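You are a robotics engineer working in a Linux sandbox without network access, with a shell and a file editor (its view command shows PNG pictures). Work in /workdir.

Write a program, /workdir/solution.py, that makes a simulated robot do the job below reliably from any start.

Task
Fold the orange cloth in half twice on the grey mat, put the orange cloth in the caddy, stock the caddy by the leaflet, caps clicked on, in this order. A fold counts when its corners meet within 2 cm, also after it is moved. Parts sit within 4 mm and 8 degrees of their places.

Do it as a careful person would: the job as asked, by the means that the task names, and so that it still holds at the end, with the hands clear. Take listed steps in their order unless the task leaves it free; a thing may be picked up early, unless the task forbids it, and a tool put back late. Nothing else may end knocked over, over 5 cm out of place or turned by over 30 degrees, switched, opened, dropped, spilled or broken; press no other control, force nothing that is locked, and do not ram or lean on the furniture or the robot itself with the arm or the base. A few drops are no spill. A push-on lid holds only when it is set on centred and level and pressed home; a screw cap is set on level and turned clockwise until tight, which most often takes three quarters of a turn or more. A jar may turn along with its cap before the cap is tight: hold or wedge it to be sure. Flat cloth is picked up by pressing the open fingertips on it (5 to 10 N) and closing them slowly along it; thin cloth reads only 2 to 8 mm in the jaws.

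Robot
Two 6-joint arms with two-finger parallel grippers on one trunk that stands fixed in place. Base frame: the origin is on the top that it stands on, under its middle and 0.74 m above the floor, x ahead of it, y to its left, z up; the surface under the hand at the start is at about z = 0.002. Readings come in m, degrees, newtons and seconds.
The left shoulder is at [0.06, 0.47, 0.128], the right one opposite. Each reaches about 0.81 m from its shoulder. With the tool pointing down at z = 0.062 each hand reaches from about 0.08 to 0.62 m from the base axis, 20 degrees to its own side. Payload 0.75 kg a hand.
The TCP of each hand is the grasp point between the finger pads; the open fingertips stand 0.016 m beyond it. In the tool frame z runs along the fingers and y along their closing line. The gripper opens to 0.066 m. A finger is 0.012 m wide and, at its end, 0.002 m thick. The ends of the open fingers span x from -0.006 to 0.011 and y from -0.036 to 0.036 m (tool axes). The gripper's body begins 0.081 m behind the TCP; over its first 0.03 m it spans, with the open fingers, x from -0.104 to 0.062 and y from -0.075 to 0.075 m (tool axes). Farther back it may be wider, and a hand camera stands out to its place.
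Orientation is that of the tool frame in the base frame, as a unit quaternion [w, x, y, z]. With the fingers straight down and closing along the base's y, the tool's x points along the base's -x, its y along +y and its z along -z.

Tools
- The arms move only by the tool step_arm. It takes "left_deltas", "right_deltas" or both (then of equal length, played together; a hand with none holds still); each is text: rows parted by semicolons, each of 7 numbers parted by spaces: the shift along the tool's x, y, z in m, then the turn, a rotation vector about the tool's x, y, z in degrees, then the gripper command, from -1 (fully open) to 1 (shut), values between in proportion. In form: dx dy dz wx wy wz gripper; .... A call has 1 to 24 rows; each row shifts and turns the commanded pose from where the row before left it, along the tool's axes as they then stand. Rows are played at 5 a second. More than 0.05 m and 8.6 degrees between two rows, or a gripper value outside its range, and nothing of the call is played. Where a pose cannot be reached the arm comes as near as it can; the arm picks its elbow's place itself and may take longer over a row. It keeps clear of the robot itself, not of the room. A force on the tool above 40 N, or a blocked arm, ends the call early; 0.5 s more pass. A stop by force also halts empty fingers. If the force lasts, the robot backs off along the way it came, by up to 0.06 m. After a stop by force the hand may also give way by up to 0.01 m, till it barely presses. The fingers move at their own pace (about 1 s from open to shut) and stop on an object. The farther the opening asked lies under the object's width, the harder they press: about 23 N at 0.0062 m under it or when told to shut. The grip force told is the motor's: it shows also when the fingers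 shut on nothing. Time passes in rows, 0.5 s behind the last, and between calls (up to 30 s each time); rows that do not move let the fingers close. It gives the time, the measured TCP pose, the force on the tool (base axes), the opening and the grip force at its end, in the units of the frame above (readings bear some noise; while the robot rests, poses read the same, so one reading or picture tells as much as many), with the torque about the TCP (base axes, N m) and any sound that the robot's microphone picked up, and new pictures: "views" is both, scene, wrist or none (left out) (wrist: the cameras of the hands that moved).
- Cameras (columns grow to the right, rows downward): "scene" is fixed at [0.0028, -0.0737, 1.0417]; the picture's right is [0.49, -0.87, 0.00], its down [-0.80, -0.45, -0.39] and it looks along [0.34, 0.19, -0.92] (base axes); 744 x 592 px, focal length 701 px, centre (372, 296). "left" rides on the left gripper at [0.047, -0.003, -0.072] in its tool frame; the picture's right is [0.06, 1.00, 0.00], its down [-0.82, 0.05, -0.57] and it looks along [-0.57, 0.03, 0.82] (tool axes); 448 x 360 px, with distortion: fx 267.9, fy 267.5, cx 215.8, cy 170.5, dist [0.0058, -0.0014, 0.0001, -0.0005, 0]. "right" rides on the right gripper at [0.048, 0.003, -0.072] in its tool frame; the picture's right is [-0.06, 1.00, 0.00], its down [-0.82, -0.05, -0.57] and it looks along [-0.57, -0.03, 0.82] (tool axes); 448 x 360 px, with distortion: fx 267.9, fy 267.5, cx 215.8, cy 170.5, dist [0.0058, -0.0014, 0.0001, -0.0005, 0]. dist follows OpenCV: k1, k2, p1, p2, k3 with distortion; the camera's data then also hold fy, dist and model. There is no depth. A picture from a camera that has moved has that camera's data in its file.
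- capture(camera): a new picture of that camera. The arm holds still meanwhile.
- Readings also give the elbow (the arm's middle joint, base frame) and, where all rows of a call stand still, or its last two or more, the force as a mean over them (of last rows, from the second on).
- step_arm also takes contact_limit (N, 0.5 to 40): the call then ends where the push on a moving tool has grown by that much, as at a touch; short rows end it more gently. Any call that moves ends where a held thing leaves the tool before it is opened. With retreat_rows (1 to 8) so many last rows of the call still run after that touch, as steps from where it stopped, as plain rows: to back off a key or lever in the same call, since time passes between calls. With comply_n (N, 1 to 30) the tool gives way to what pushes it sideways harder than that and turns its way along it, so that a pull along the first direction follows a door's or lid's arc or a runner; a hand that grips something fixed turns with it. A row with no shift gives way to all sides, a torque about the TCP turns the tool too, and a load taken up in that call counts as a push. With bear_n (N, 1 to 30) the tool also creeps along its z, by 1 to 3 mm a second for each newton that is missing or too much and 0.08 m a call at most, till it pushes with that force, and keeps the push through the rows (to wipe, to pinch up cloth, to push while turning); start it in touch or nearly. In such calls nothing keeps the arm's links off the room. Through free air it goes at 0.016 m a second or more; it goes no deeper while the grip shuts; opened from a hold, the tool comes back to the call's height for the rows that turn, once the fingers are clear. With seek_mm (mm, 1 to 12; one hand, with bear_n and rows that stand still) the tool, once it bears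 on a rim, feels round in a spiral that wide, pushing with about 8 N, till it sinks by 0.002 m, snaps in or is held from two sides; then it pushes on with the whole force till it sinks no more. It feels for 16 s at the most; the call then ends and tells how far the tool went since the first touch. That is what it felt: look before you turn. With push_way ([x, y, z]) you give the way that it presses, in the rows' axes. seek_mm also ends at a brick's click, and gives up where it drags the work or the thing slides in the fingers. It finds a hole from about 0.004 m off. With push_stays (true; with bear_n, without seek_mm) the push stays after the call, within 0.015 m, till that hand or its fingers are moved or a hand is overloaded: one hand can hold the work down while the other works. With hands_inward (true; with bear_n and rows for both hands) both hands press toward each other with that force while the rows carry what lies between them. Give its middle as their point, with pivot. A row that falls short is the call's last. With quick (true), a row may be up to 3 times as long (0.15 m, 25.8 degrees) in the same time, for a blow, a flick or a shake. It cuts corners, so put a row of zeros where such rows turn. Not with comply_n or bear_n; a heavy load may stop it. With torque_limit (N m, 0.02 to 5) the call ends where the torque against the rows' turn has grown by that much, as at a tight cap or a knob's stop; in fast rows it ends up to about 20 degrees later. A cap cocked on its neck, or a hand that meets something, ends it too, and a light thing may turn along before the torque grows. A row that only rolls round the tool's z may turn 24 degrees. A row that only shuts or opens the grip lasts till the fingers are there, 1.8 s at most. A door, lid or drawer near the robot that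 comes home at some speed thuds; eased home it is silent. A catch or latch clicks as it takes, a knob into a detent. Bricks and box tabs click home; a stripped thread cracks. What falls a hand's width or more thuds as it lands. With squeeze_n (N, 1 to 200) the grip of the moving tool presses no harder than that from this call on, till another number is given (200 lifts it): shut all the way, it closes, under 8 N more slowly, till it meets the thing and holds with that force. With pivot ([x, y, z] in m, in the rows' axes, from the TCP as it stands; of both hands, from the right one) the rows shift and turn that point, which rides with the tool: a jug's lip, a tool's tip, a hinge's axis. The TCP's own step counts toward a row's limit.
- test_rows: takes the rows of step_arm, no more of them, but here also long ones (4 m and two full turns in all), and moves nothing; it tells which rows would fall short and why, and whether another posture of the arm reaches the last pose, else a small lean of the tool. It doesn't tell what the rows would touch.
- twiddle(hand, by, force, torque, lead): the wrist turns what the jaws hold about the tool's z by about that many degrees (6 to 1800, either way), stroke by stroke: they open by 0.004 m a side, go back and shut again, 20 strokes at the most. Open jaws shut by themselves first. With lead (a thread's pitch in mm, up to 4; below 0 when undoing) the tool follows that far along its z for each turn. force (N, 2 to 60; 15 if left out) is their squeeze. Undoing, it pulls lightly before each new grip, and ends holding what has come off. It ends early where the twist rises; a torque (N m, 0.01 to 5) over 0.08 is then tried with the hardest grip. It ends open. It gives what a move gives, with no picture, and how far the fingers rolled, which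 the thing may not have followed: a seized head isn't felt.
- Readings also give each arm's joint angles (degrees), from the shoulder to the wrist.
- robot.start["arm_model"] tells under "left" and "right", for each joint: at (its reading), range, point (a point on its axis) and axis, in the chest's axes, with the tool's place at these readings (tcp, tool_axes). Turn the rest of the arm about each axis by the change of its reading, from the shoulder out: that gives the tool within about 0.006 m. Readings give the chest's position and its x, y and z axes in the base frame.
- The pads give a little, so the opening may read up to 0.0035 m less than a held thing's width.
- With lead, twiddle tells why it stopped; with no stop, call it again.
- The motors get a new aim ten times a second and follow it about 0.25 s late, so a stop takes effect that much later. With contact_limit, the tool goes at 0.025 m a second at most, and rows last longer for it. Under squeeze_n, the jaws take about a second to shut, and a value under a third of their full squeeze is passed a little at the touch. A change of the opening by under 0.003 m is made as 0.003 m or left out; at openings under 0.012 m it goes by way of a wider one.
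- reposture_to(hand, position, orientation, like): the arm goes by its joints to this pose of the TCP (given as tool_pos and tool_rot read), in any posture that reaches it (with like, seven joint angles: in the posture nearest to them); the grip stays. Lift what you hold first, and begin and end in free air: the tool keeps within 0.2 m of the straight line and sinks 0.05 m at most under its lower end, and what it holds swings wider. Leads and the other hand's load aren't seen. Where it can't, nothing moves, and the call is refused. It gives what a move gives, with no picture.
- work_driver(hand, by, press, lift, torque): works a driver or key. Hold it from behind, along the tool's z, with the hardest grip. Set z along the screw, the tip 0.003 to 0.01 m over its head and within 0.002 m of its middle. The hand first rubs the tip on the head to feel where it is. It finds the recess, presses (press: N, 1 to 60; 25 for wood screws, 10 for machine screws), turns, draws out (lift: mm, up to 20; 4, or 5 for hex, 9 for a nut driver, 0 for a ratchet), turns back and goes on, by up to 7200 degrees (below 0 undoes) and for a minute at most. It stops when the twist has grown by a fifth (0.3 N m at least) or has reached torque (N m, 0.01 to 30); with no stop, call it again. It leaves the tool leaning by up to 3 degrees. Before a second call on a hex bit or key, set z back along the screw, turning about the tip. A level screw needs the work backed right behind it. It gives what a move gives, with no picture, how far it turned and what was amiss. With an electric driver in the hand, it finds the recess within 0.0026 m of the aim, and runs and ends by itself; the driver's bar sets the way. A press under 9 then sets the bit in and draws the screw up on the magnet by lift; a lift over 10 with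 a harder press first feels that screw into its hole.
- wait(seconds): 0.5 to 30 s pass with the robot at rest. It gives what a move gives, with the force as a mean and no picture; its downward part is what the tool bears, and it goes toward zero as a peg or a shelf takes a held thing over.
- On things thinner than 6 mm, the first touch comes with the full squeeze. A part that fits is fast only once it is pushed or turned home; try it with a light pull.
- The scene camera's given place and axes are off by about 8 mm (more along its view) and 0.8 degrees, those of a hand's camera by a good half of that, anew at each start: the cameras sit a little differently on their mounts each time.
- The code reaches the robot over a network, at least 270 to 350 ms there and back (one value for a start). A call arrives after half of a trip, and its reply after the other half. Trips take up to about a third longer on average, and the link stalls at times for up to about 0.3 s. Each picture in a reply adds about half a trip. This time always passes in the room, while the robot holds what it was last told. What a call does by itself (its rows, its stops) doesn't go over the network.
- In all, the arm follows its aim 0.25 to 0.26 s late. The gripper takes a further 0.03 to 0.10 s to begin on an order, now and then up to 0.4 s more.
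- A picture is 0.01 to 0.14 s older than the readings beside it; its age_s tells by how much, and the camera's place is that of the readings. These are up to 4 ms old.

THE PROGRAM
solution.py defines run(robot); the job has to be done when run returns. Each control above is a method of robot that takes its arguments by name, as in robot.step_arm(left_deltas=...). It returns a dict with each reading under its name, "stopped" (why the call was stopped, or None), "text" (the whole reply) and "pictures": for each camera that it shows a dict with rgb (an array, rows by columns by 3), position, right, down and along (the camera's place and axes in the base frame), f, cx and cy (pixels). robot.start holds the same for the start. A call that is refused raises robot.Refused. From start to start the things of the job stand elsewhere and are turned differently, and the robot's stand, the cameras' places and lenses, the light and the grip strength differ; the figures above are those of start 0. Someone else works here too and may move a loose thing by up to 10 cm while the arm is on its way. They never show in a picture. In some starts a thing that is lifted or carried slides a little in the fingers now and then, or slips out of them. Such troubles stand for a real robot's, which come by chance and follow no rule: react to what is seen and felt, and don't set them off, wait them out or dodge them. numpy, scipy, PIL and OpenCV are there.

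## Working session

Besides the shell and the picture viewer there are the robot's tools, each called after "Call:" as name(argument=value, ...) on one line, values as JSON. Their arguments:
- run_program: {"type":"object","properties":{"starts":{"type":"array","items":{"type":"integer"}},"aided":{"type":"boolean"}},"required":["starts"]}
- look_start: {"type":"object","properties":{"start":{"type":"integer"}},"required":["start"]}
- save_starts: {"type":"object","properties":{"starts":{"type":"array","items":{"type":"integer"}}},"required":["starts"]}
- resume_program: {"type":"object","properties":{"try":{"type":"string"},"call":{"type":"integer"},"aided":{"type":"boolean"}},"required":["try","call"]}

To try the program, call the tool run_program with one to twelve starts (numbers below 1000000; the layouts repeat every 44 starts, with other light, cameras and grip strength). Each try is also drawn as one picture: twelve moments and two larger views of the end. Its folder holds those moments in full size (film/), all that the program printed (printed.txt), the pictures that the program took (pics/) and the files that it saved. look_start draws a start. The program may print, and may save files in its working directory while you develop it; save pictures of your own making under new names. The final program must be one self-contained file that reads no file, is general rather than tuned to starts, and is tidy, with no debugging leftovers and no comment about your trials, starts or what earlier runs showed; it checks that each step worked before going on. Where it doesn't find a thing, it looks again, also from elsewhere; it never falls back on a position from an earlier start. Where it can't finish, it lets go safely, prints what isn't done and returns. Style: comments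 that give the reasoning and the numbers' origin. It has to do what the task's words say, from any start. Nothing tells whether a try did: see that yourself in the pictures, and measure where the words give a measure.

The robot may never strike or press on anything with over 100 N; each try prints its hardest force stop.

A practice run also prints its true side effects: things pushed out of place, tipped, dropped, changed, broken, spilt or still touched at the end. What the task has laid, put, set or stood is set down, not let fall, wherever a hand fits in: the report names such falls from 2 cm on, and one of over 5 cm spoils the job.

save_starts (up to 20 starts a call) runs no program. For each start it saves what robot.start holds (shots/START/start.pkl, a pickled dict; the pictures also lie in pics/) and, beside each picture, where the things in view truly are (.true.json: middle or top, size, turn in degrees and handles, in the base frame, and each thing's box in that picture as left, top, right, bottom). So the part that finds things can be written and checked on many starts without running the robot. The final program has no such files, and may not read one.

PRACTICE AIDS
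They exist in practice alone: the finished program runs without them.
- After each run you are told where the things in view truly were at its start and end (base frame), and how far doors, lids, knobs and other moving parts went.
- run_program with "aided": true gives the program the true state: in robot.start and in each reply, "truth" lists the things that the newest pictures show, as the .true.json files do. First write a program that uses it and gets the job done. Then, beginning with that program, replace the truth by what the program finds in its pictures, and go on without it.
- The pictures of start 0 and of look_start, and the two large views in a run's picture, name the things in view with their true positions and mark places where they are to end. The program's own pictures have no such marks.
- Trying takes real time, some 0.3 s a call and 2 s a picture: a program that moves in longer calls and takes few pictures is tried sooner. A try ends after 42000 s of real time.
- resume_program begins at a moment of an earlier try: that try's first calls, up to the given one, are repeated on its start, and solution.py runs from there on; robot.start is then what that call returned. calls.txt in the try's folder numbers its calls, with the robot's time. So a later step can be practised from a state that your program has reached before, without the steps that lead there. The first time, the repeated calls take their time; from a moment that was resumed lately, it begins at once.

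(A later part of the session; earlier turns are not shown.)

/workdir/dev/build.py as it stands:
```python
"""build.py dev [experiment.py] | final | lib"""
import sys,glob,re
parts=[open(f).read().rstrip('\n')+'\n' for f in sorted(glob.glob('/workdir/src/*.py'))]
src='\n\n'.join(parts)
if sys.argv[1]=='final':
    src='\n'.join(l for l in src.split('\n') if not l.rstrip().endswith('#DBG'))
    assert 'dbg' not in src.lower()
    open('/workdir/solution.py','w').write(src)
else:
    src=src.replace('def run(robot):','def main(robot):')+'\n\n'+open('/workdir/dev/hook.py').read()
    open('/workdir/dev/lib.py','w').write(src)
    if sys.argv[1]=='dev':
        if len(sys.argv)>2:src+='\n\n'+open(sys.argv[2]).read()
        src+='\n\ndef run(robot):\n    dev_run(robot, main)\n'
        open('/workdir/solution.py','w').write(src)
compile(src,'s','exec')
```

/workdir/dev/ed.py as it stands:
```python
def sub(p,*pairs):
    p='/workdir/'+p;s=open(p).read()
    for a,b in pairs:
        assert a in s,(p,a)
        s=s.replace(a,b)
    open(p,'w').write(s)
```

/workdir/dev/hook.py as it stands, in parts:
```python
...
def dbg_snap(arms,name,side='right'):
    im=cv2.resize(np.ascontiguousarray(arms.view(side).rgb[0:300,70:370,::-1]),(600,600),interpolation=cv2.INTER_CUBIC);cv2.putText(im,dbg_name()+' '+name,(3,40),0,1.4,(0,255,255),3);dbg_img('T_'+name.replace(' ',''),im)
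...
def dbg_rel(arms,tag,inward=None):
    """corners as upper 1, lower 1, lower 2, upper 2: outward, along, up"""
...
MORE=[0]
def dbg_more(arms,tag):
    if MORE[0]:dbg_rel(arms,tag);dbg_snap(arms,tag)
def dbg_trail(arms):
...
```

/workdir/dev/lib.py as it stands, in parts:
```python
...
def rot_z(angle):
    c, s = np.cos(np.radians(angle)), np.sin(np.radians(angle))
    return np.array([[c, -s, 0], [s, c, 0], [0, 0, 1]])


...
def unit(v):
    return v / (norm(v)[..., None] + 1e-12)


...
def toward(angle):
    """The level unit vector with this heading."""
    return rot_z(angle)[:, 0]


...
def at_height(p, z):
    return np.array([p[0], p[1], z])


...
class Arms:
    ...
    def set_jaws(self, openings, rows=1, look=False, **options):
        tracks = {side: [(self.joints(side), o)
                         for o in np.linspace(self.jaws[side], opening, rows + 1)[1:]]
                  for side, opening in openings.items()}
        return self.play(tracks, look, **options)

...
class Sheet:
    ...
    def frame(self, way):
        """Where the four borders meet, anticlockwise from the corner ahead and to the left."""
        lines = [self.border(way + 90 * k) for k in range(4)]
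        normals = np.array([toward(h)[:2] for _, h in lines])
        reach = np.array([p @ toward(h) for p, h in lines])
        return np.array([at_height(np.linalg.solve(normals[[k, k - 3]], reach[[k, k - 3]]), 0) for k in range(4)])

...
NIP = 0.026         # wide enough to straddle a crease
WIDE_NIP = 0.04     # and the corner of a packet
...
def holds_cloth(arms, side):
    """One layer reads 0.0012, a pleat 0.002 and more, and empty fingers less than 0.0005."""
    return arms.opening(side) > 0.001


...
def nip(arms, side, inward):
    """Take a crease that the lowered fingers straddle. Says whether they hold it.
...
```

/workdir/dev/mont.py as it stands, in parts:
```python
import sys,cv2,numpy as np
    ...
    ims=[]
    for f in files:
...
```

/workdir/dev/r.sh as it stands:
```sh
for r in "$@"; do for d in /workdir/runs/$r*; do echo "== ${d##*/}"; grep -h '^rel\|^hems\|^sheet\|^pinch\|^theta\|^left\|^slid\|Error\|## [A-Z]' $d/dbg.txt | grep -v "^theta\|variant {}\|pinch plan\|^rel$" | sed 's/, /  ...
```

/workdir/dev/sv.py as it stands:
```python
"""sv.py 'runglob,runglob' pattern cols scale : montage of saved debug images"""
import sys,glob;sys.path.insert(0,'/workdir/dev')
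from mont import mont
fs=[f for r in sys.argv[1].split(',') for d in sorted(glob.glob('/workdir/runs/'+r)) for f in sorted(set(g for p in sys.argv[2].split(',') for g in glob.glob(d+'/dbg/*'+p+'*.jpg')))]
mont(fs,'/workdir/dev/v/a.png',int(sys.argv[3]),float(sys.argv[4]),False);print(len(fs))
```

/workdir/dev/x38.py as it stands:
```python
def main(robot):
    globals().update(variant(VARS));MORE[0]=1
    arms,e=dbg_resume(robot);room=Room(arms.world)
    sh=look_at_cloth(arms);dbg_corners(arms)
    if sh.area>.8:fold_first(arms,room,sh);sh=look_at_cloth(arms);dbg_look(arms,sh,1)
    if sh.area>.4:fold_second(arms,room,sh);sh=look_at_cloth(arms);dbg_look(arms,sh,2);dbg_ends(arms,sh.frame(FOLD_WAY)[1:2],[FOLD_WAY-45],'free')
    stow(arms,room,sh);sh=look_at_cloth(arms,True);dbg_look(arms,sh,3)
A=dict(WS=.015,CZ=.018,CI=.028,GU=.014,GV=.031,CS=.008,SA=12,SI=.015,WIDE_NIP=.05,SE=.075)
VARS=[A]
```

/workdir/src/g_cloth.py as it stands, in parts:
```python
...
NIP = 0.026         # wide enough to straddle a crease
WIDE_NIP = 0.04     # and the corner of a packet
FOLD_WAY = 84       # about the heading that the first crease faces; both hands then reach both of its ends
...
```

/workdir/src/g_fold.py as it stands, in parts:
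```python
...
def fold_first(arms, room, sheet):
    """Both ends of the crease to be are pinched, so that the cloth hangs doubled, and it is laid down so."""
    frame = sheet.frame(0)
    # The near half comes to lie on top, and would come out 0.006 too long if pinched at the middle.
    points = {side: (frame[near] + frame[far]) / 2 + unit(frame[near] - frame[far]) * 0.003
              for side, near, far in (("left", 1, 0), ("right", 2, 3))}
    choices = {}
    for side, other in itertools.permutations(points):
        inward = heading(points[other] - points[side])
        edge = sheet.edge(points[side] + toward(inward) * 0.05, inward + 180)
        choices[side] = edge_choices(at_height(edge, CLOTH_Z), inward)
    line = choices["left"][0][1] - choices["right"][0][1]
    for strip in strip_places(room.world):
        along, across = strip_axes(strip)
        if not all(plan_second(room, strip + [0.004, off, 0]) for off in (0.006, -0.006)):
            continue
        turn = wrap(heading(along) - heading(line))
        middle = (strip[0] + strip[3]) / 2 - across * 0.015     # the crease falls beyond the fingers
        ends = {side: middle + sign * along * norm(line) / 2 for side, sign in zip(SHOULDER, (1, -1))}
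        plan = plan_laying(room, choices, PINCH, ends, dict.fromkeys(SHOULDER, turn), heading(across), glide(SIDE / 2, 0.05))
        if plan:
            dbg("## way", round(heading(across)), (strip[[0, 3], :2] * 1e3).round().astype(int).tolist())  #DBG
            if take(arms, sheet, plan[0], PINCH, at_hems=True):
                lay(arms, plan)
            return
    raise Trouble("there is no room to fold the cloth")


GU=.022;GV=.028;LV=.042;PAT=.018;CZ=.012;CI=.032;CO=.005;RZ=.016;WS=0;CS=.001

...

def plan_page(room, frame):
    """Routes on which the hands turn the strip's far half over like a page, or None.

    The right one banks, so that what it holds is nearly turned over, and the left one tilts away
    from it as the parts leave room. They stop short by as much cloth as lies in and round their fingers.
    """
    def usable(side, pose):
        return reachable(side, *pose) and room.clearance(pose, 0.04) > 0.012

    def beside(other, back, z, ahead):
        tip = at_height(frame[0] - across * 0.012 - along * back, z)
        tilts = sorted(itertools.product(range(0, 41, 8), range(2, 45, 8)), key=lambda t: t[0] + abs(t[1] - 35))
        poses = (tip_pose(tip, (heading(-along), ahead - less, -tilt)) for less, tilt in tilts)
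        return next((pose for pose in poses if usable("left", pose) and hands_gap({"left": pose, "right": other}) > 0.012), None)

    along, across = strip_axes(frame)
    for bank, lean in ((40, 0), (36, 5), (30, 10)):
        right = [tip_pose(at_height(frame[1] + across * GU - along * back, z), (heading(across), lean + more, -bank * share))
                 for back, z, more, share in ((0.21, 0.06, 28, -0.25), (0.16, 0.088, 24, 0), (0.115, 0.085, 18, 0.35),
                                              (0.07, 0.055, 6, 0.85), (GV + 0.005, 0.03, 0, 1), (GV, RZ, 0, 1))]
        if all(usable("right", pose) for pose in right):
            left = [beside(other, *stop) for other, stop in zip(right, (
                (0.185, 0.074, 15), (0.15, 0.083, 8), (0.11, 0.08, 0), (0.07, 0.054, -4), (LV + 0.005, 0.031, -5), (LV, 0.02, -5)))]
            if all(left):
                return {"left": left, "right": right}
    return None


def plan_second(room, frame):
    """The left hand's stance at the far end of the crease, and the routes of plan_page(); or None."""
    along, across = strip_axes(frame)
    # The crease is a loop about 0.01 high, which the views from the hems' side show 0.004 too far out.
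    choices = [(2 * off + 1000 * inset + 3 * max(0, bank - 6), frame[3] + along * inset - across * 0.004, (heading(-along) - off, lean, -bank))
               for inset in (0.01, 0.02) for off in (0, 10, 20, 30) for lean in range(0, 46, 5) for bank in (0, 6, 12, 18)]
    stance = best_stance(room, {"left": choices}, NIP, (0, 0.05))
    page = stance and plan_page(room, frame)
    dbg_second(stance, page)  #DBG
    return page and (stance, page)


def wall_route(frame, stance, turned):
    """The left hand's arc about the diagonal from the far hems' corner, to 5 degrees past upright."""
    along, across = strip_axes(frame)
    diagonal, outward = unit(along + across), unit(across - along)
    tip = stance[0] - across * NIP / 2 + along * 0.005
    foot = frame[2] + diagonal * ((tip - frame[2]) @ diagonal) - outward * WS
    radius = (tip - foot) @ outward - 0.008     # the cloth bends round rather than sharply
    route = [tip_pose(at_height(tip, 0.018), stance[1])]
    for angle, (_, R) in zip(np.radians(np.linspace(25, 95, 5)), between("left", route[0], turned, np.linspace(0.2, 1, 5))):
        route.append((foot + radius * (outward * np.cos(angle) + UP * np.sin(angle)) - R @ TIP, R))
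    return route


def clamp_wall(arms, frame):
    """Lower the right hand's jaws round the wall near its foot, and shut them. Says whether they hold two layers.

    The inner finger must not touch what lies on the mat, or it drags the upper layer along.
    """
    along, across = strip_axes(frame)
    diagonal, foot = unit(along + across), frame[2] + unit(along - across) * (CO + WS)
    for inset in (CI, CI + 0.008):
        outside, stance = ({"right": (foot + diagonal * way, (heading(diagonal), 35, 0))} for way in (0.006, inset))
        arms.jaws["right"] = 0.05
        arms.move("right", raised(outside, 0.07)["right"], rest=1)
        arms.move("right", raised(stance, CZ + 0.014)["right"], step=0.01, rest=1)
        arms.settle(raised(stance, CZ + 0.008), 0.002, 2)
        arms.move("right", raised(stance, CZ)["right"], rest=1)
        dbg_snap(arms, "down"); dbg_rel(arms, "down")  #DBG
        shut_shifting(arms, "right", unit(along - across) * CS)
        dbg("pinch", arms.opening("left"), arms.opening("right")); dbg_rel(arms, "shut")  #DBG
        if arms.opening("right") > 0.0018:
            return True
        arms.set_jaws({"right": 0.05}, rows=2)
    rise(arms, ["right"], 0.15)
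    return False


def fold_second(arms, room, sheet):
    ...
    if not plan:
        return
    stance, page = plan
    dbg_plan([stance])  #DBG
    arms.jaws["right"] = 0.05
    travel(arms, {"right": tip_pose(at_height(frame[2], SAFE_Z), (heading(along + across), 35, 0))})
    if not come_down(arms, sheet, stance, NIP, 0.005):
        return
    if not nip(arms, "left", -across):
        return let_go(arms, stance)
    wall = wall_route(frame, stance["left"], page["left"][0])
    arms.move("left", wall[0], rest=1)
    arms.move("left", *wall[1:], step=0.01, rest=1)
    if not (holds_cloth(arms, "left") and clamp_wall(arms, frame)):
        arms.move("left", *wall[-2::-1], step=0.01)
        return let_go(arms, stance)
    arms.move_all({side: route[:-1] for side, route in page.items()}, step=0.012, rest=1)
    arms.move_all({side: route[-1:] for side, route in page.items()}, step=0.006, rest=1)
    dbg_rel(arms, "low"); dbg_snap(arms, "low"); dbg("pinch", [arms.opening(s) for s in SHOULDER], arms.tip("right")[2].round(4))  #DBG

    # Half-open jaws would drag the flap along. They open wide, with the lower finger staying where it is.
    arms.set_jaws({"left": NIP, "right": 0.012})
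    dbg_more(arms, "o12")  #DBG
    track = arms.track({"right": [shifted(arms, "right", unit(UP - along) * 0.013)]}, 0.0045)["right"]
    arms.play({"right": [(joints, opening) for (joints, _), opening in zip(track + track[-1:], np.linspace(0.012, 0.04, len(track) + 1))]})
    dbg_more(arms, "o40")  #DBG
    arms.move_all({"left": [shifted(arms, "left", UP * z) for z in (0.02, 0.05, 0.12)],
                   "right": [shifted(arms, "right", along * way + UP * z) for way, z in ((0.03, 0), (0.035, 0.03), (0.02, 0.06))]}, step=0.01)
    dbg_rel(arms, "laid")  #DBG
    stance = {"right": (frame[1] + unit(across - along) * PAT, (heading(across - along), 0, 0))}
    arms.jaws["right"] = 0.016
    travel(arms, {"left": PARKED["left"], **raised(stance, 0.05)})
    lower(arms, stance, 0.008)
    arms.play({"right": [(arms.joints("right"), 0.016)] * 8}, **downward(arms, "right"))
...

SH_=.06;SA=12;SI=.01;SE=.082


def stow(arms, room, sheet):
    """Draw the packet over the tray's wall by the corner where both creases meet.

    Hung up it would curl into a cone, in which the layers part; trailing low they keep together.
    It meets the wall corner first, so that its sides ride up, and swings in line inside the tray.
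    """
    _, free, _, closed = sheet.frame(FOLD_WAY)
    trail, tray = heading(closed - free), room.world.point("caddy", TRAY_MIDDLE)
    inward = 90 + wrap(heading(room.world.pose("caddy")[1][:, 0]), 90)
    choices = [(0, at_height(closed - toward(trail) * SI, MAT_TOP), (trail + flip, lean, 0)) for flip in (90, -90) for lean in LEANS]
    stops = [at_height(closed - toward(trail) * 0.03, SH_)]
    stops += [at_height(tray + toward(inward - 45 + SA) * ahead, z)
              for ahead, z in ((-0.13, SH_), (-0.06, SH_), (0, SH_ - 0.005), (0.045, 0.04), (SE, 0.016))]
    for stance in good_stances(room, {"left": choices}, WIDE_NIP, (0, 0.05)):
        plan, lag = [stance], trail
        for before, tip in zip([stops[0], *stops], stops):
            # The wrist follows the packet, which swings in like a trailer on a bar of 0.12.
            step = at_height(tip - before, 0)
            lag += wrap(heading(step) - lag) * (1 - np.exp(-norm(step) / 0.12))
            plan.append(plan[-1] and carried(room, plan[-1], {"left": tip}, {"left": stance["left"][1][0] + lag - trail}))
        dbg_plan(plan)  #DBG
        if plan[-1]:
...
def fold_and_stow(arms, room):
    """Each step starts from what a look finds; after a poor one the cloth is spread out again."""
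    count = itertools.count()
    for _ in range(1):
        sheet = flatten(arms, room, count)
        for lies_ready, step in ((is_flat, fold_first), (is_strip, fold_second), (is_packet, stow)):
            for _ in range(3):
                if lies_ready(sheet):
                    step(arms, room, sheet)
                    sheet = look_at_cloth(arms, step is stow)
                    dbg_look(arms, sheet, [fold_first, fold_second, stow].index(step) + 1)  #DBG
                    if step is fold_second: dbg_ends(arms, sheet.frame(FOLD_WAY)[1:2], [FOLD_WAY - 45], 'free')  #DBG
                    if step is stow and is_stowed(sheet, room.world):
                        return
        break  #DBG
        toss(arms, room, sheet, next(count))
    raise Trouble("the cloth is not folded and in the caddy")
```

View /workdir/dev/v/a.png

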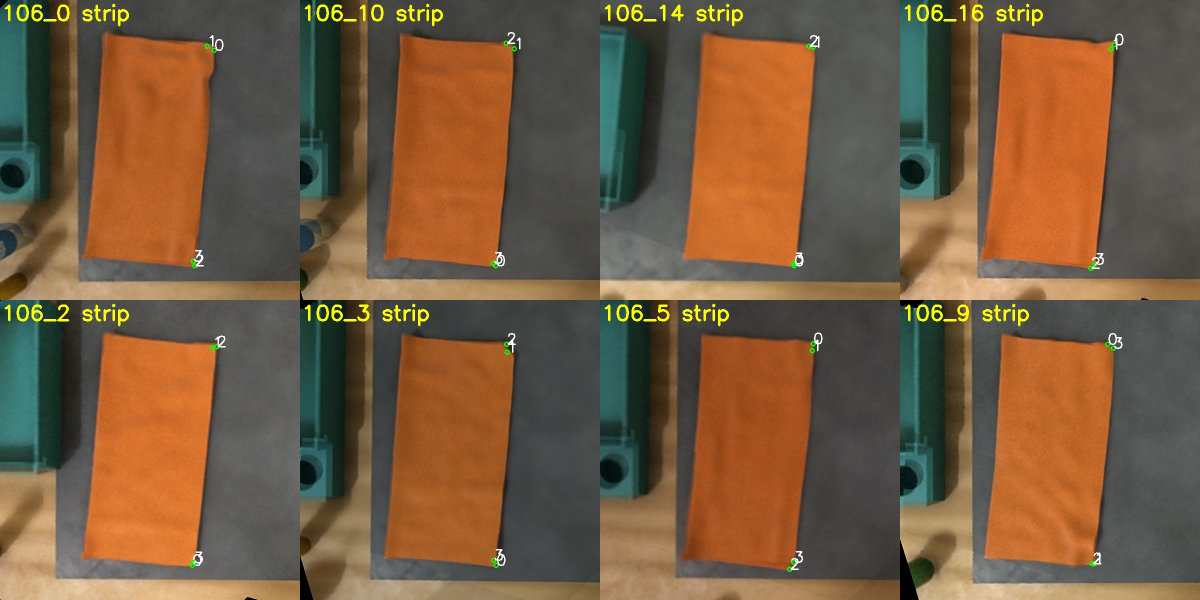

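```bash
cd /workdir && python -c "
import cv2,glob,numpy as np
fs=[sorted(glob.glob('runs/%s/film/*.png'%r))[k] for r,k in(('117_start14',1),('117_start14',2),('117_start14',5),('117_start14',6))]
ims=[cv2.imread(f) for f in fs];print(ims[0].shape)
cv2.imwrite('dev/v/a.png',np.vstack([np.hstack(ims[:2]),np.hstack(ims[2:])]))"
```

```text
(400, 640, 3)
```

View /workdir/dev/v/a.png

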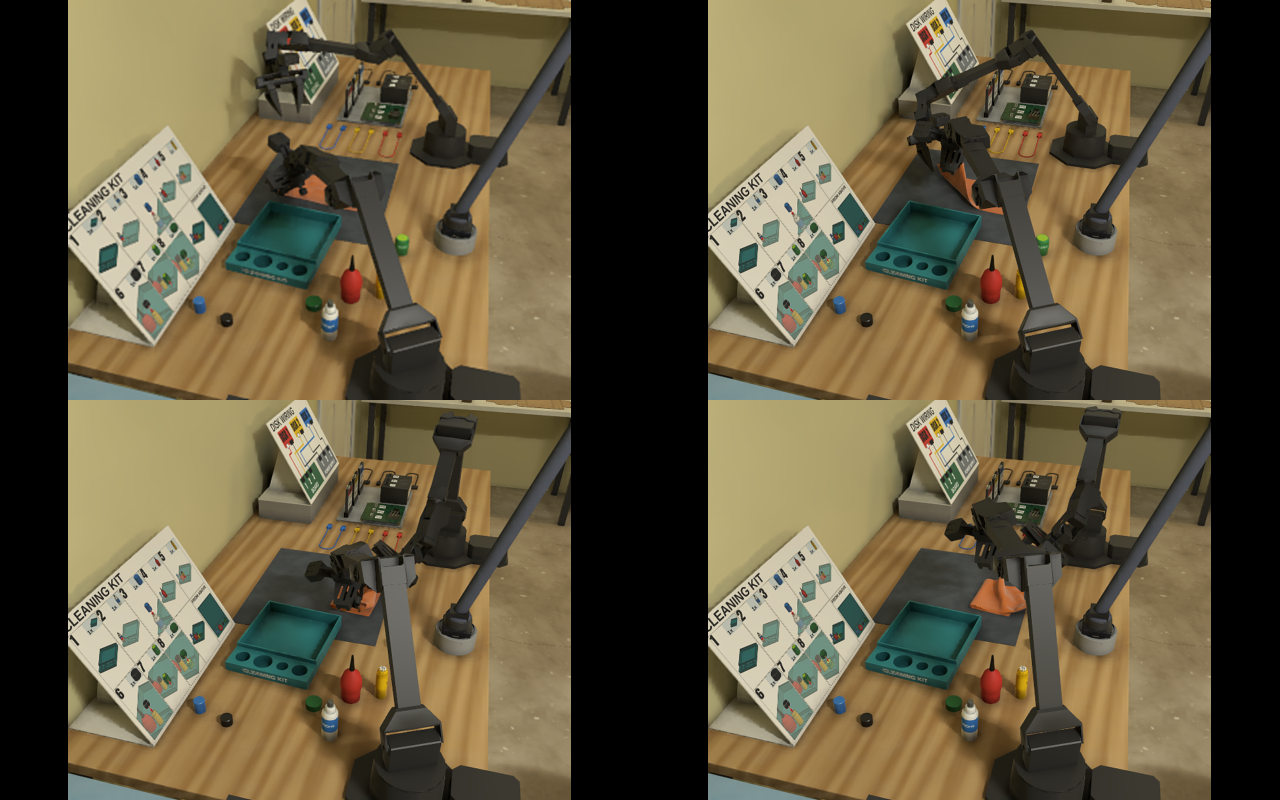

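```bash
cd /workdir && cat > /tmp/e.py <<'EOF'
import sys;sys.path.insert(0,'/workdir/dev')
from ed import sub
sub('src/g_fold.py',('def plan_page(room, frame):','def plan_page(room, frame, held):'),
('along * back, z)\n        tilts','along * (back + (held - frame[3]) @ along - 0.01), z)\n        tilts'),
('page = stance and plan_page(room, frame)','page = stance and plan_page(room, frame, inner_finger(stance["left"]))'),
('tip = stance[0] - across * NIP / 2 + along * 0.005','tip = inner_finger(stance) + along * 0.005'),
('if not nip(arms, "left", -across):','dbg_more(arms, "astride", "left")  #DBG\n    if not nip(arms, "left", toward(stance["left"][1][0] - 90)):'),
('    wall = wall_route(frame','    dbg_more(arms, "nipped", "left")  #DBG\n    wall = wall_route(frame'),
('    if not (holds_cloth(arms, "left") and clamp','    dbg_more(arms, "wall", "left")  #DBG\n    if not (holds_cloth(arms, "left") and clamp'),
('    dbg_more(arms, "o12")  #DBG\n',''),('dbg_more(arms, "o40")','dbg_more(arms, "o40", "left")'),
('def plan_page(','''def inner_finger(place):
    """Where the left hand's nip holds the upper layer."""
    tip, (yaw, _, _) = place
    return tip + toward(yaw - 90) * NIP / 2


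def plan_page('''))
sub('dev/hook.py',('''def dbg_more(arms,tag):
    if MORE[0]:dbg_rel(arms,tag);dbg_snap(arms,tag)''','''def dbg_more(arms,tag,side='right'):
    if MORE[0]:
        if tag in('wall','o40'):dbg_rel(arms,tag)
        dbg_snap(arms,tag,side)'''))
s=open('/workdir/dev/x38.py').read()
s=s[:s.index('A=dict')]+'''A=dict(WS=.003,CZ=.013,CI=.032,CO=.003,GU=.021,GV=.030,CS=.014,SA=8,SI=.015,WIDE_NIP=.05,SE=.078)
VARS=[A]
'''
s=s.replace('    stow(arms','    if sh.area<.4:stow(arms')
open('/workdir/dev/x38.py','w').write(s)
EOF
python /tmp/e.py; rm -f dev/count; python dev/build.py dev dev/x38.py
```

```text
(no output)
```

Call:
resume_program(try="106_start10", call=104, aided=true)

```text
start 10: the program ran to its end; ended at 491 s after 80 calls; force stops 0; side effects: none; picture: runs/118_start10/film.png
truly, at the start (base frame, m): orange cloth middle [0.404, -0.106, 0.019], its own corners [[0.293, -0.09, 0.003], [0.357, -0.139, 0.003], [0.496, -0.185, 0.005], [0.439, 0.023, 0.004]], 40% lying open; grey mat top [0.375, -0.145, 0.002], turned -90.0 degrees; caddy top [0.446, 0.2, 0.004], turned -90.0 degrees; white spray bottle middle [0.247, 0.122, 0.048], turned -156.0 degrees; red air blower middle [0.387, 0.364, 0.059], turned 163.0 degrees; yellow swab tube middle [0.295, 0.338, 0.039], turned 134.0 degrees; green putty pot middle [0.183, 0.157, 0.022], turned 73.0 degrees; blue bottle cap middle [0.509, 0.375, 0.015], turned 149.0 degrees; black tube cap middle [0.501, 0.456, 0.009], turned 145.0 degrees; green pot lid middle [0.12, 0.289, 0.008], turned -73.0 degrees; teal cleaning caddy middle [0.415, 0.2, 0.017], turned -90.0 degrees; leaflet middle [0.644, 0.285, 0.133], turned -90.0 degrees
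truly, at the end (base frame, m): orange cloth middle [0.459, 0.201, 0.008], its own corners [[0.41, 0.121, 0.006], [0.404, 0.126, 0.009], [0.409, 0.124, 0.011], [0.412, 0.12, 0.005]], 26% lying open; grey mat top [0.375, -0.145, 0.002], turned -90.0 degrees; caddy top [0.446, 0.2, 0.004], turned -90.0 degrees; white spray bottle middle [0.241, 0.122, 0.048], turned -154.0 degrees; red air blower middle [0.387, 0.364, 0.059], turned 163.0 degrees; yellow swab tube middle [0.295, 0.338, 0.039], turned 134.0 degrees; green putty pot middle [0.183, 0.157, 0.022], turned 73.0 degrees; blue bottle cap middle [0.509, 0.375, 0.015], turned 149.0 degrees; black tube cap middle [0.501, 0.456, 0.009], turned 145.0 degrees; green pot lid middle [0.12, 0.289, 0.008], turned -73.0 degrees; leaflet middle [0.644, 0.285, 0.133], turned -90.0 degrees; teal cleaning caddy middle [0.415, 0.2, 0.017], turned -90.0 degrees; red data lead middle [0.233, -0.453, 0.002]; yellow data lead middle [0.33, -0.453, 0.002]; red data plug middle [0.257, -0.545, 0.004], turned 90.0 degrees; yellow data plug middle [0.306, -0.545, 0.004], turned 90.0 degrees
```

Call:
resume_program(try="106_start3", call=78, aided=true)

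```text
start 3: the program ran to its end; ended at 405 s after 79 calls; force stops 0; side effects: none; picture: runs/119_start3/film.png
truly, at the start (base frame, m): orange cloth middle [0.403, -0.126, 0.019], its own corners [[0.294, -0.099, 0.003], [0.356, -0.157, 0.003], [0.468, -0.224, 0.005], [0.468, -0.012, 0.004]], 37% lying open; grey mat top [0.375, -0.145, 0.002], turned -90.0 degrees; caddy top [0.446, 0.2, 0.004], turned -90.0 degrees; white spray bottle middle [0.4, 0.433, 0.048], turned 146.0 degrees; red air blower middle [0.142, 0.165, 0.059], turned -32.0 degrees; yellow swab tube middle [0.227, 0.153, 0.039], turned -153.0 degrees; green putty pot middle [0.025, 0.302, 0.022], turned -145.0 degrees; blue bottle cap middle [0.314, 0.337, 0.015], turned 52.0 degrees; black tube cap middle [0.206, 0.402, 0.009], turned -45.0 degrees; green pot lid middle [0.246, 0.295, 0.008], turned -62.0 degrees; teal cleaning caddy middle [0.415, 0.2, 0.017], turned -90.0 degrees; leaflet middle [0.644, 0.285, 0.133], turned -90.0 degrees
truly, at the end (base frame, m): orange cloth middle [0.459, 0.195, 0.008], its own corners [[0.411, 0.11, 0.008], [0.414, 0.128, 0.016], [0.418, 0.121, 0.013], [0.416, 0.111, 0.005]], 26% lying open; grey mat top [0.375, -0.145, 0.002], turned -90.0 degrees; caddy top [0.446, 0.2, 0.004], turned -90.0 degrees; white spray bottle middle [0.4, 0.433, 0.048], turned 146.0 degrees; red air blower middle [0.142, 0.165, 0.059], turned -32.0 degrees; yellow swab tube middle [0.227, 0.153, 0.039], turned -153.0 degrees; green putty pot middle [0.025, 0.302, 0.022], turned -145.0 degrees; blue bottle cap middle [0.314, 0.337, 0.015], turned 52.0 degrees; black tube cap middle [0.206, 0.402, 0.009], turned -45.0 degrees; green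 pot lid middle [0.246, 0.295, 0.008], turned -62.0 degrees; leaflet middle [0.644, 0.285, 0.133], turned -90.0 degrees; teal cleaning caddy middle [0.415, 0.2, 0.017], turned -90.0 degrees; red data lead middle [0.233, -0.453, 0.002]; yellow data lead middle [0.33, -0.453, 0.002]; red data plug middle [0.257, -0.545, 0.004], turned 90.0 degrees; yellow data plug middle [0.306, -0.545, 0.004], turned 90.0 degrees
```

Call:
resume_program(try="106_start14", call=107, aided=true)

```text
start 14: the program ran to its end; ended at 494 s after 76 calls; force stops 0; side effects: none; picture: runs/120_start14/film.png
truly, at the start (base frame, m): orange cloth middle [0.43, -0.206, 0.019], its own corners [[0.321, -0.177, 0.003], [0.379, -0.245, 0.003], [0.508, -0.305, 0.003], [0.496, -0.087, 0.004]], 39% lying open; grey mat top [0.375, -0.145, 0.002], turned -90.0 degrees; caddy top [0.391, 0.095, 0.006], turned 175.0 degrees; white spray bottle middle [0.225, 0.374, 0.048], turned 158.0 degrees; red air blower middle [0.207, 0.256, 0.059], turned -168.0 degrees; yellow swab tube middle [0.145, 0.233, 0.039], turned -52.0 degrees; green putty pot middle [0.122, 0.07, 0.022], turned -161.0 degrees; blue bottle cap middle [0.506, 0.376, 0.015], turned -136.0 degrees; black tube cap middle [0.437, 0.395, 0.009], turned -132.0 degrees; green pot lid middle [0.277, 0.302, 0.008], turned -104.0 degrees; teal cleaning caddy middle [0.394, 0.126, 0.018], turned 175.0 degrees; leaflet middle [0.644, 0.285, 0.133], turned -90.0 degrees
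truly, at the end (base frame, m): orange cloth middle [0.398, 0.087, 0.01], its own corners [[0.343, 0.01, 0.024], [0.34, 0.023, 0.018], [0.347, 0.02, 0.016], [0.343, 0.01, 0.022]], 27% lying open; grey mat top [0.375, -0.145, 0.002], turned -90.0 degrees; caddy top [0.391, 0.095, 0.006], turned 175.0 degrees; white spray bottle middle [0.225, 0.374, 0.048], turned 158.0 degrees; red air blower middle [0.207, 0.256, 0.059], turned -168.0 degrees; yellow swab tube middle [0.145, 0.233, 0.039], turned -52.0 degrees; green putty pot middle [0.122, 0.07, 0.022], turned -161.0 degrees; blue bottle cap middle [0.506, 0.376, 0.015], turned -136.0 degrees; black tube cap middle [0.437, 0.395, 0.009], turned -132.0 degrees; green pot lid middle [0.277, 0.302, 0.008], turned -104.0 degrees; teal cleaning caddy middle [0.394, 0.126, 0.018], turned 175.0 degrees; yellow data lead middle [0.33, -0.453, 0.002]; red data lead middle [0.233, -0.453, 0.002]; yellow data plug middle [0.306, -0.545, 0.004], turned 90.0 degrees; red data plug middle [0.257, -0.545, 0.004], turned 90.0 degrees; yellow data plug middle [0.354, -0.545, 0.004], turned 90.0 degrees
```

```bash
cd /workdir; bash dev/r.sh 118 119 120; python dev/sv.py '118*,119*,120*' T_astride,T_nipped,T_wall,T_down,T_low,S_packet 6 .42
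```

```text
== 118_start10
pinch variant {'WS': 0.003 'CZ': 0.013 'CI': 0.032 'CO': 0.003 'GU': 0.021 'GV': 0.03 'CS': 0.014 'SA': 8 'SI': 0.015 'WIDE_NIP': 0.05 'SE': 0.078} | start [[7 133 14] [-3 140 7] [3 -140 3] [6 -142 4]]
wall [[4 132 15] [-2 137 12] [3 -140 3] [5 -140 4]]
down [[6 131 16] [-2 137 13] [3 -140 3] [5 -140 4]]
pinch 0.0022 0.0024 | shut [[16 120 21] [15 121 13] [3 -140 3] [5 -140 4]]
low [[2 -123 28] [7 -118 25] [3 -140 3] [5 -140 4]]
pinch [0.0022 0.0024] 0.0174 | o40 [[3 -132 26] [8 -125 19] [3 -140 3] [5 -140 4]]
laid [[4 -141 6] [9 -131 8] [3 -140 3] [5 -140 5]]
patted [[4 -141 6] [10 -132 8] [3 -140 3] [5 -140 5]]
sheet packet 0.270 [143 137 146 147] [1 4 5 1] MIS 11 
pinch 0.0042 | pinch h45 m9 f0,-1 | pinch h59 m9 f1,-1 | pinch h66 m9 f1,0 | pinch h61 m13 f2,6 | pinch h63 m9 f-1,4 | pinch h58 m10 f1,6 | sheet tray 0.257 [144 142 141 137] [4 5 8 6] MIS 10 
== 119_start3
pinch variant {'WS': 0.003 'CZ': 0.013 'CI': 0.032 'CO': 0.003 'GU': 0.021 'GV': 0.03 'CS': 0.014 'SA': 8 'SI': 0.015 'WIDE_NIP': 0.05 'SE': 0.078} | start [[-1 127 5] [-3 137 6] [3 -137 3] [7 -143 9]]
wall [[-6 127 15] [-4 134 19] [3 -136 3] [6 -141 9]]
down [[-6 127 15] [-4 135 18] [3 -136 3] [6 -141 9]]
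pinch 0.0025 0.0025 | shut [[7 110 19] [12 117 16] [3 -136 3] [6 -141 9]]
low [[-9 -117 23] [1 -117 27] [3 -136 3] [6 -141 8]]
pinch [0.0025 0.0025] 0.0187 | o40 [[-8 -121 24] [0 -125 33] [3 -136 3] [6 -141 9]]
laid [[-7 -130 13] [5 -132 14] [3 -136 3] [5 -141 9]]
patted [[-8 -130 11] [6 -133 11] [4 -136 3] [6 -141 6]]
sheet packet 0.270 [143 139 146 145] [0 2 7 1] MIS 19 
pinch 0.0031 | pinch h43 m19 f12,0 | pinch h60 m19 f12,0 | pinch h64 m20 f13,1 | pinch h61 m26 f15,3 | pinch h62 m17 f5,1 | pinch h59 m21 f14,5 | sheet tray 0.260 [148 138 140 140] [5 3 5 7] MIS 20 
== 120_start14
pinch variant {'WS': 0.003 'CZ': 0.013 'CI': 0.032 'CO': 0.003 'GU': 0.021 'GV': 0.03 'CS': 0.014 'SA': 8 'SI': 0.015 'WIDE_NIP': 0.05 'SE': 0.078} | start [[4 138 3] [-2 138 4] [2 -138 3] [3 -140 5]]
wall [[-6 137 14] [-6 137 12] [1 -137 4] [2 -136 5]]
down [[-6 137 14] [-7 137 11] [1 -137 4] [2 -136 5]]
pinch 0.0019 0.0024 | shut [[10 120 18] [10 120 5] [1 -137 4] [2 -136 5]]
low [[-4 -119 25] [4 -110 20] [1 -137 3] [2 -136 5]]
pinch [0.0019 0.0024] 0.0168 | o40 [[-5 -119 26] [3 -107 11] [1 -137 3] [2 -136 5]]
laid [[-5 -134 12] [1 -117 9] [1 -138 3] [2 -136 5]]
patted [[-3 -135 12] [3 -120 8] [1 -138 3] [2 -137 5]]
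sheet packet 0.266 [145 137 146 142] [1 2 4 5] MIS 18 
pinch 0.0027 | pinch h41 m15 f8,-2 | pinch h75 m16 f12,2 | pinch h66 m15 f12,3 | pinch h57 m16 f11,7 | pinch h50 m12 f3,2 | pinch h51 m14 f9,6 | sheet tray 0.268 [159 137 140 144] [17 7 1 6] MIS 14 
18
```

View /workdir/dev/v/a.png

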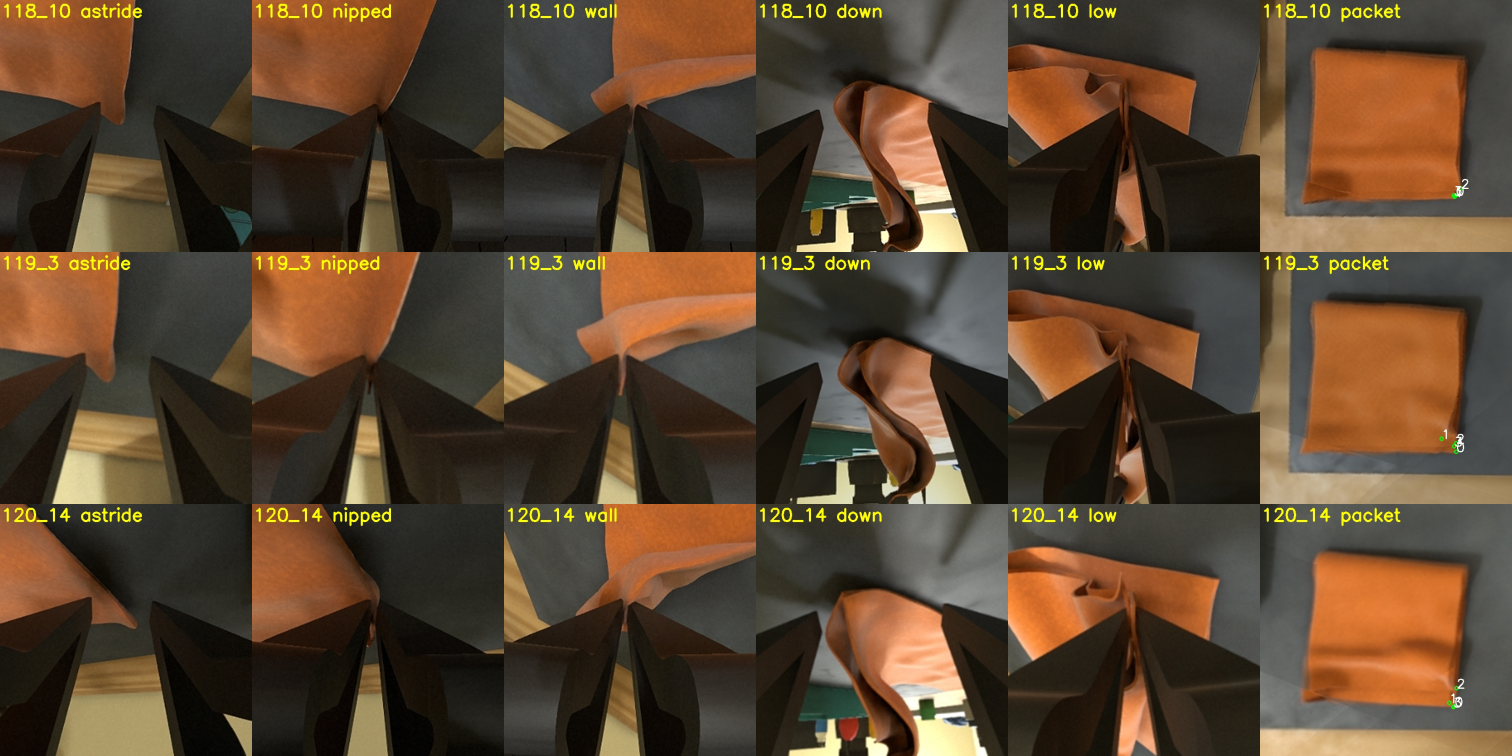

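```bash
cd /workdir && cat > /tmp/e.py <<'EOF'
import sys;sys.path.insert(0,'/workdir/dev')
from ed import sub
sub('src/g_fold.py',('GU=.022;GV=.028;LV=.042;PAT=.018;CZ=.012;CI=.032;CO=.005;RZ=.016;WS=0;CS=.001','GU=.016;GV=.027;LV=.042;PAT=.018;CZ=.016;CI=.03;CO=0;RZ=.016;WS=.009;CS=.007;CJ=.06'),
('arms.jaws["right"] = 0.05','arms.jaws["right"] = CJ'),('arms.set_jaws({"right": 0.05}, rows=2)','arms.set_jaws({"right": CJ}, rows=2)'),
('for inset in (0.01, 0.02)','for inset in (0.014, 0.022)'),
('SH_=.06;SA=12;SI=.01;SE=.082','SH_=.06;SA=8;SI=.015;SE=.08'),
('''    stops += [at_height(tray + toward(inward - 45 + SA) * ahead, z)
              for ahead, z in ((-0.13, SH_), (-0.06, SH_), (0, SH_ - 0.005), (0.045, 0.04), (SE, 0.016))]
''','''    stops += [at_height(tray + rot_z(inward - 45 + SA) @ [ahead, left, 0], z) for ahead, left, z in (
        (-0.13, 0, SH_), (-0.06, 0.003, SH_), (0, 0.006, SH_ - 0.005), (0.045, 0.009, 0.04), (SE, 0.011, 0.016))]
'''),
('''unit(frame[near] - frame[far]) * 0.003
              for side, near, far in (("left", 1, 0), ("right", 2, 3))}''','''unit(frame[near] - frame[far]) * less
              for side, near, far, less in (("left", 1, 0, 0.0035), ("right", 2, 3, 0.002))}'''),
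('    for _ in range(1):\n        sheet = flatten','    for _ in range(3):\n        sheet = flatten'),('        break  #DBG\n',''))
sub('src/g_cloth.py',('WIDE_NIP = 0.04 ','WIDE_NIP = 0.05 '))
EOF
python /tmp/e.py; cat dev/s1.py | head -20; python dev/build.py dev; timeout 500 python dev/t10.py "range(20)" | tail -22 | cut -c1-150
```

```text
"""fold-1 statistics: upper minus lower, per end"""
import glob,re,sys,numpy as np
rows=[]
for d in sorted(glob.glob('/workdir/runs/*')):
    n=int(d.split('/')[-1][:3])
    if n<int(sys.argv[1]) or n>int(sys.argv[2]):continue
    try:L=open(d+'/dbg.txt').read().split('\n')
    except Exception:continue
    prev=None;plan=None;lw=''
    for i,l in enumerate(L):
        if l.startswith('plan') and 'None' not in l:plan=l
        if l.startswith('laid with'):lw=l[10:].split(']')[0]+']'
        if l.startswith('cloth'):
            c=np.array(eval(l[6:l.index(']]')+2]),float)
            if i+1<len(L) and L[i+1].startswith('sheet strip') and prev is not None and np.linalg.norm(prev[0]-prev[2])>350 and np.linalg.norm(c[0]-c[2])<330 and plan:
                P=eval(plan[5:]);a,b=np.array(P[-1]['l'][:2]),np.array(P[-1]['r'][:2]);v=(b-a)/np.linalg.norm(b-a);u=np.array([v[1],-v[0]])
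                far=np.argsort(-prev[:,0])[:2];near=np.argsort(-prev[:,0])[2:]
                lo=sorted(far,key=lambda k:-prev[k,1]);up=sorted(near,key=lambda k:-prev[k,1])
                D=c[up]-c[lo];r=[D[0,:2]@u,D[1,:2]@u,D[0,:2]@v,D[1,:2]@v,D[0,2],D[1,2]]
                pe=[(np.array(P[0][s][:2])-(prev[lo[k],:2]+prev[up[k],:2])/2)@((prev[lo[k],:2]-prev[up[k],:2])/278) for k,s in enumerate('lr')]
0 2s 2 84 [[216, 9], [493, -20]] [-6, 35, -6] 11/-34 4/-34 -3/-33 -7/-33 -16/-31 -23/-21 R 39/-3 | L [20, -45] [20, -45] [0, 0] [5, 0] R [-10, -15]
1 2s 2 84 [[216, 44], [493, 15]] [-6, 30, -6] 11/-34 4/-34 -3/-33 -7/-33 -8/-33 -8/-33 R 36/1 | L [5, -45] [5, -45] [5, -45] [5, -30] R [-20, -15]
2 3s 2 84 [[216, 31], [493, 2]] [-6, 40, 0] 11/-34 4/-34 -3/-33 -7/-33 -8/-33 -8/-33 R 39/-3 | L [5, -45] [5, -45] [10, -15] [10, -15] R [-15, -15]
3 2s 2 84 [[216, 44], [493, 15]] [-6, 30, -6] 11/-34 4/-34 -3/-33 -7/-33 -8/-33 -8/-33 R 36/1 | L [5, -45] [5, -45] [10, -15] [0, 0] R [-10, -30]
4 2s 2 84 [[216, 44], [493, 15]] [-6, 30, -6] 11/-34 4/-34 -3/-33 -7/-33 -8/-33 -8/-33 R 36/1 | L [5, -45] [5, -45] [5, -45] [5, -30] R [-20, -15]
5 2s 2 84 [[216, 9], [493, -20]] [-6, 35, -6] 11/-34 4/-34 -3/-33 -7/-33 -8/-33 -7/-25 R 39/-3 | L [20, -45] [20, -45] [5, -15] [5, -15] R [-10, -15]
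6 2s 2 84 [[216, 44], [493, 15]] [-6, 30, -6] 11/-34 4/-34 -3/-33 -7/-33 -8/-33 -7/-25 R 36/1 | L [5, -45] [5, -45] [5, -30] [15, -15] R [-20, -15]
7 2s 2 84 [[216, 9], [493, -20]] [-6, 35, -6] 11/-34 4/-34 -3/-33 -7/-33 -8/-33 -7/-25 R 39/-3 | L [20, -45] [20, -45] [5, -15] [0, -15] R [-10, -15]
8 2s 2 84 [[216, 44], [493, 15]] [-6, 30, -6] 11/-34 4/-34 -3/-33 -7/-33 -8/-33 -8/-33 R 36/1 | L [5, -45] [5, -45] [5, -45] [5, -45] R [-20, -15]
9 2s 2 84 [[216, 44], [493, 15]] [-6, 30, -6] 11/-34 4/-34 -3/-33 -7/-33 -8/-33 -8/-33 R 36/1 | L [5, -45] [5, -45] [5, -30] [15, -15] R [-20, -15]
10 2s 2 84 [[216, 44], [493, 15]] [-6, 30, -6] 11/-34 4/-34 -3/-33 -7/-33 -15/-23 -23/-21 R 36/1 | L [5, -45] [5, -45] [10, 0] [10, 0] R [-15, -15]
11 2s 2 84 [[216, 44], [493, 15]] [-6, 30, -6] 11/-34 4/-34 -3/-33 -7/-33 -8/-33 -8/-33 R 36/1 | L [5, -45] [5, -45] [5, -30] [5, -30] R [-20, -15]
12 2s 2 84 [[216, 44], [493, 15]] [-6, 30, -6] 11/-34 4/-34 -3/-33 -7/-33 -8/-33 -8/-33 R 36/1 | L [5, -45] [5, -45] [0, -30] [0, -30] R [-20, -15]
13 2s 2 84 [[216, 44], [493, 15]] [-6, 30, -6] 11/-34 4/-34 -3/-33 -7/-33 -8/-33 -8/-33 R 36/1 | L [5, -45] [5, -45] [5, -45] [5, -45] R [-20, -15]
14 2s 3 84 [[216, -42], [493, -71]] [-16, 45, 0] 11/-34 4/-34 -3/-33 -7/-33 -8/-33 -7/-25 R 39/-3 | L [35, -45] [30, -45] [10, -15] [10, -15] R [-10, 
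15 2s 2 84 [[216, 44], [493, 15]] [-6, 30, -6] 11/-34 4/-34 -3/-33 -7/-33 -8/-33 -8/-33 R 36/1 | L [5, -45] [5, -45] [5, -30] [15, -15] R [-20, -15]
16 2s 2 84 [[216, 9], [493, -20]] [-6, 35, -6] 11/-34 4/-34 -3/-33 -7/-33 -8/-33 -7/-25 R 39/-3 | L [20, -45] [20, -45] [5, -15] [0, -15] R [-10, -15]
17 2s 2 84 [[216, 44], [493, 15]] [-6, 30, -6] 11/-34 4/-34 -3/-33 -7/-33 -8/-33 -8/-33 R 36/1 | L [5, -45] [5, -45] [5, -30] [15, -15] R [-20, -15]
18 2s 2 84 [[216, 44], [493, 15]] [-6, 30, -6] 11/-34 4/-34 -3/-33 -7/-33 -8/-33 -8/-33 R 36/1 | L [5, -45] [5, -45] [5, -45] [5, -45] R [-20, -15]
19 2s 2 84 [[216, 44], [493, 15]] [-6, 30, -6] 11/-34 4/-34 -3/-33 -7/-33 -8/-33 -8/-33 R 36/1 | L [5, -45] [5, -45] [5, -45] [5, -30] R [-20, -15]
```

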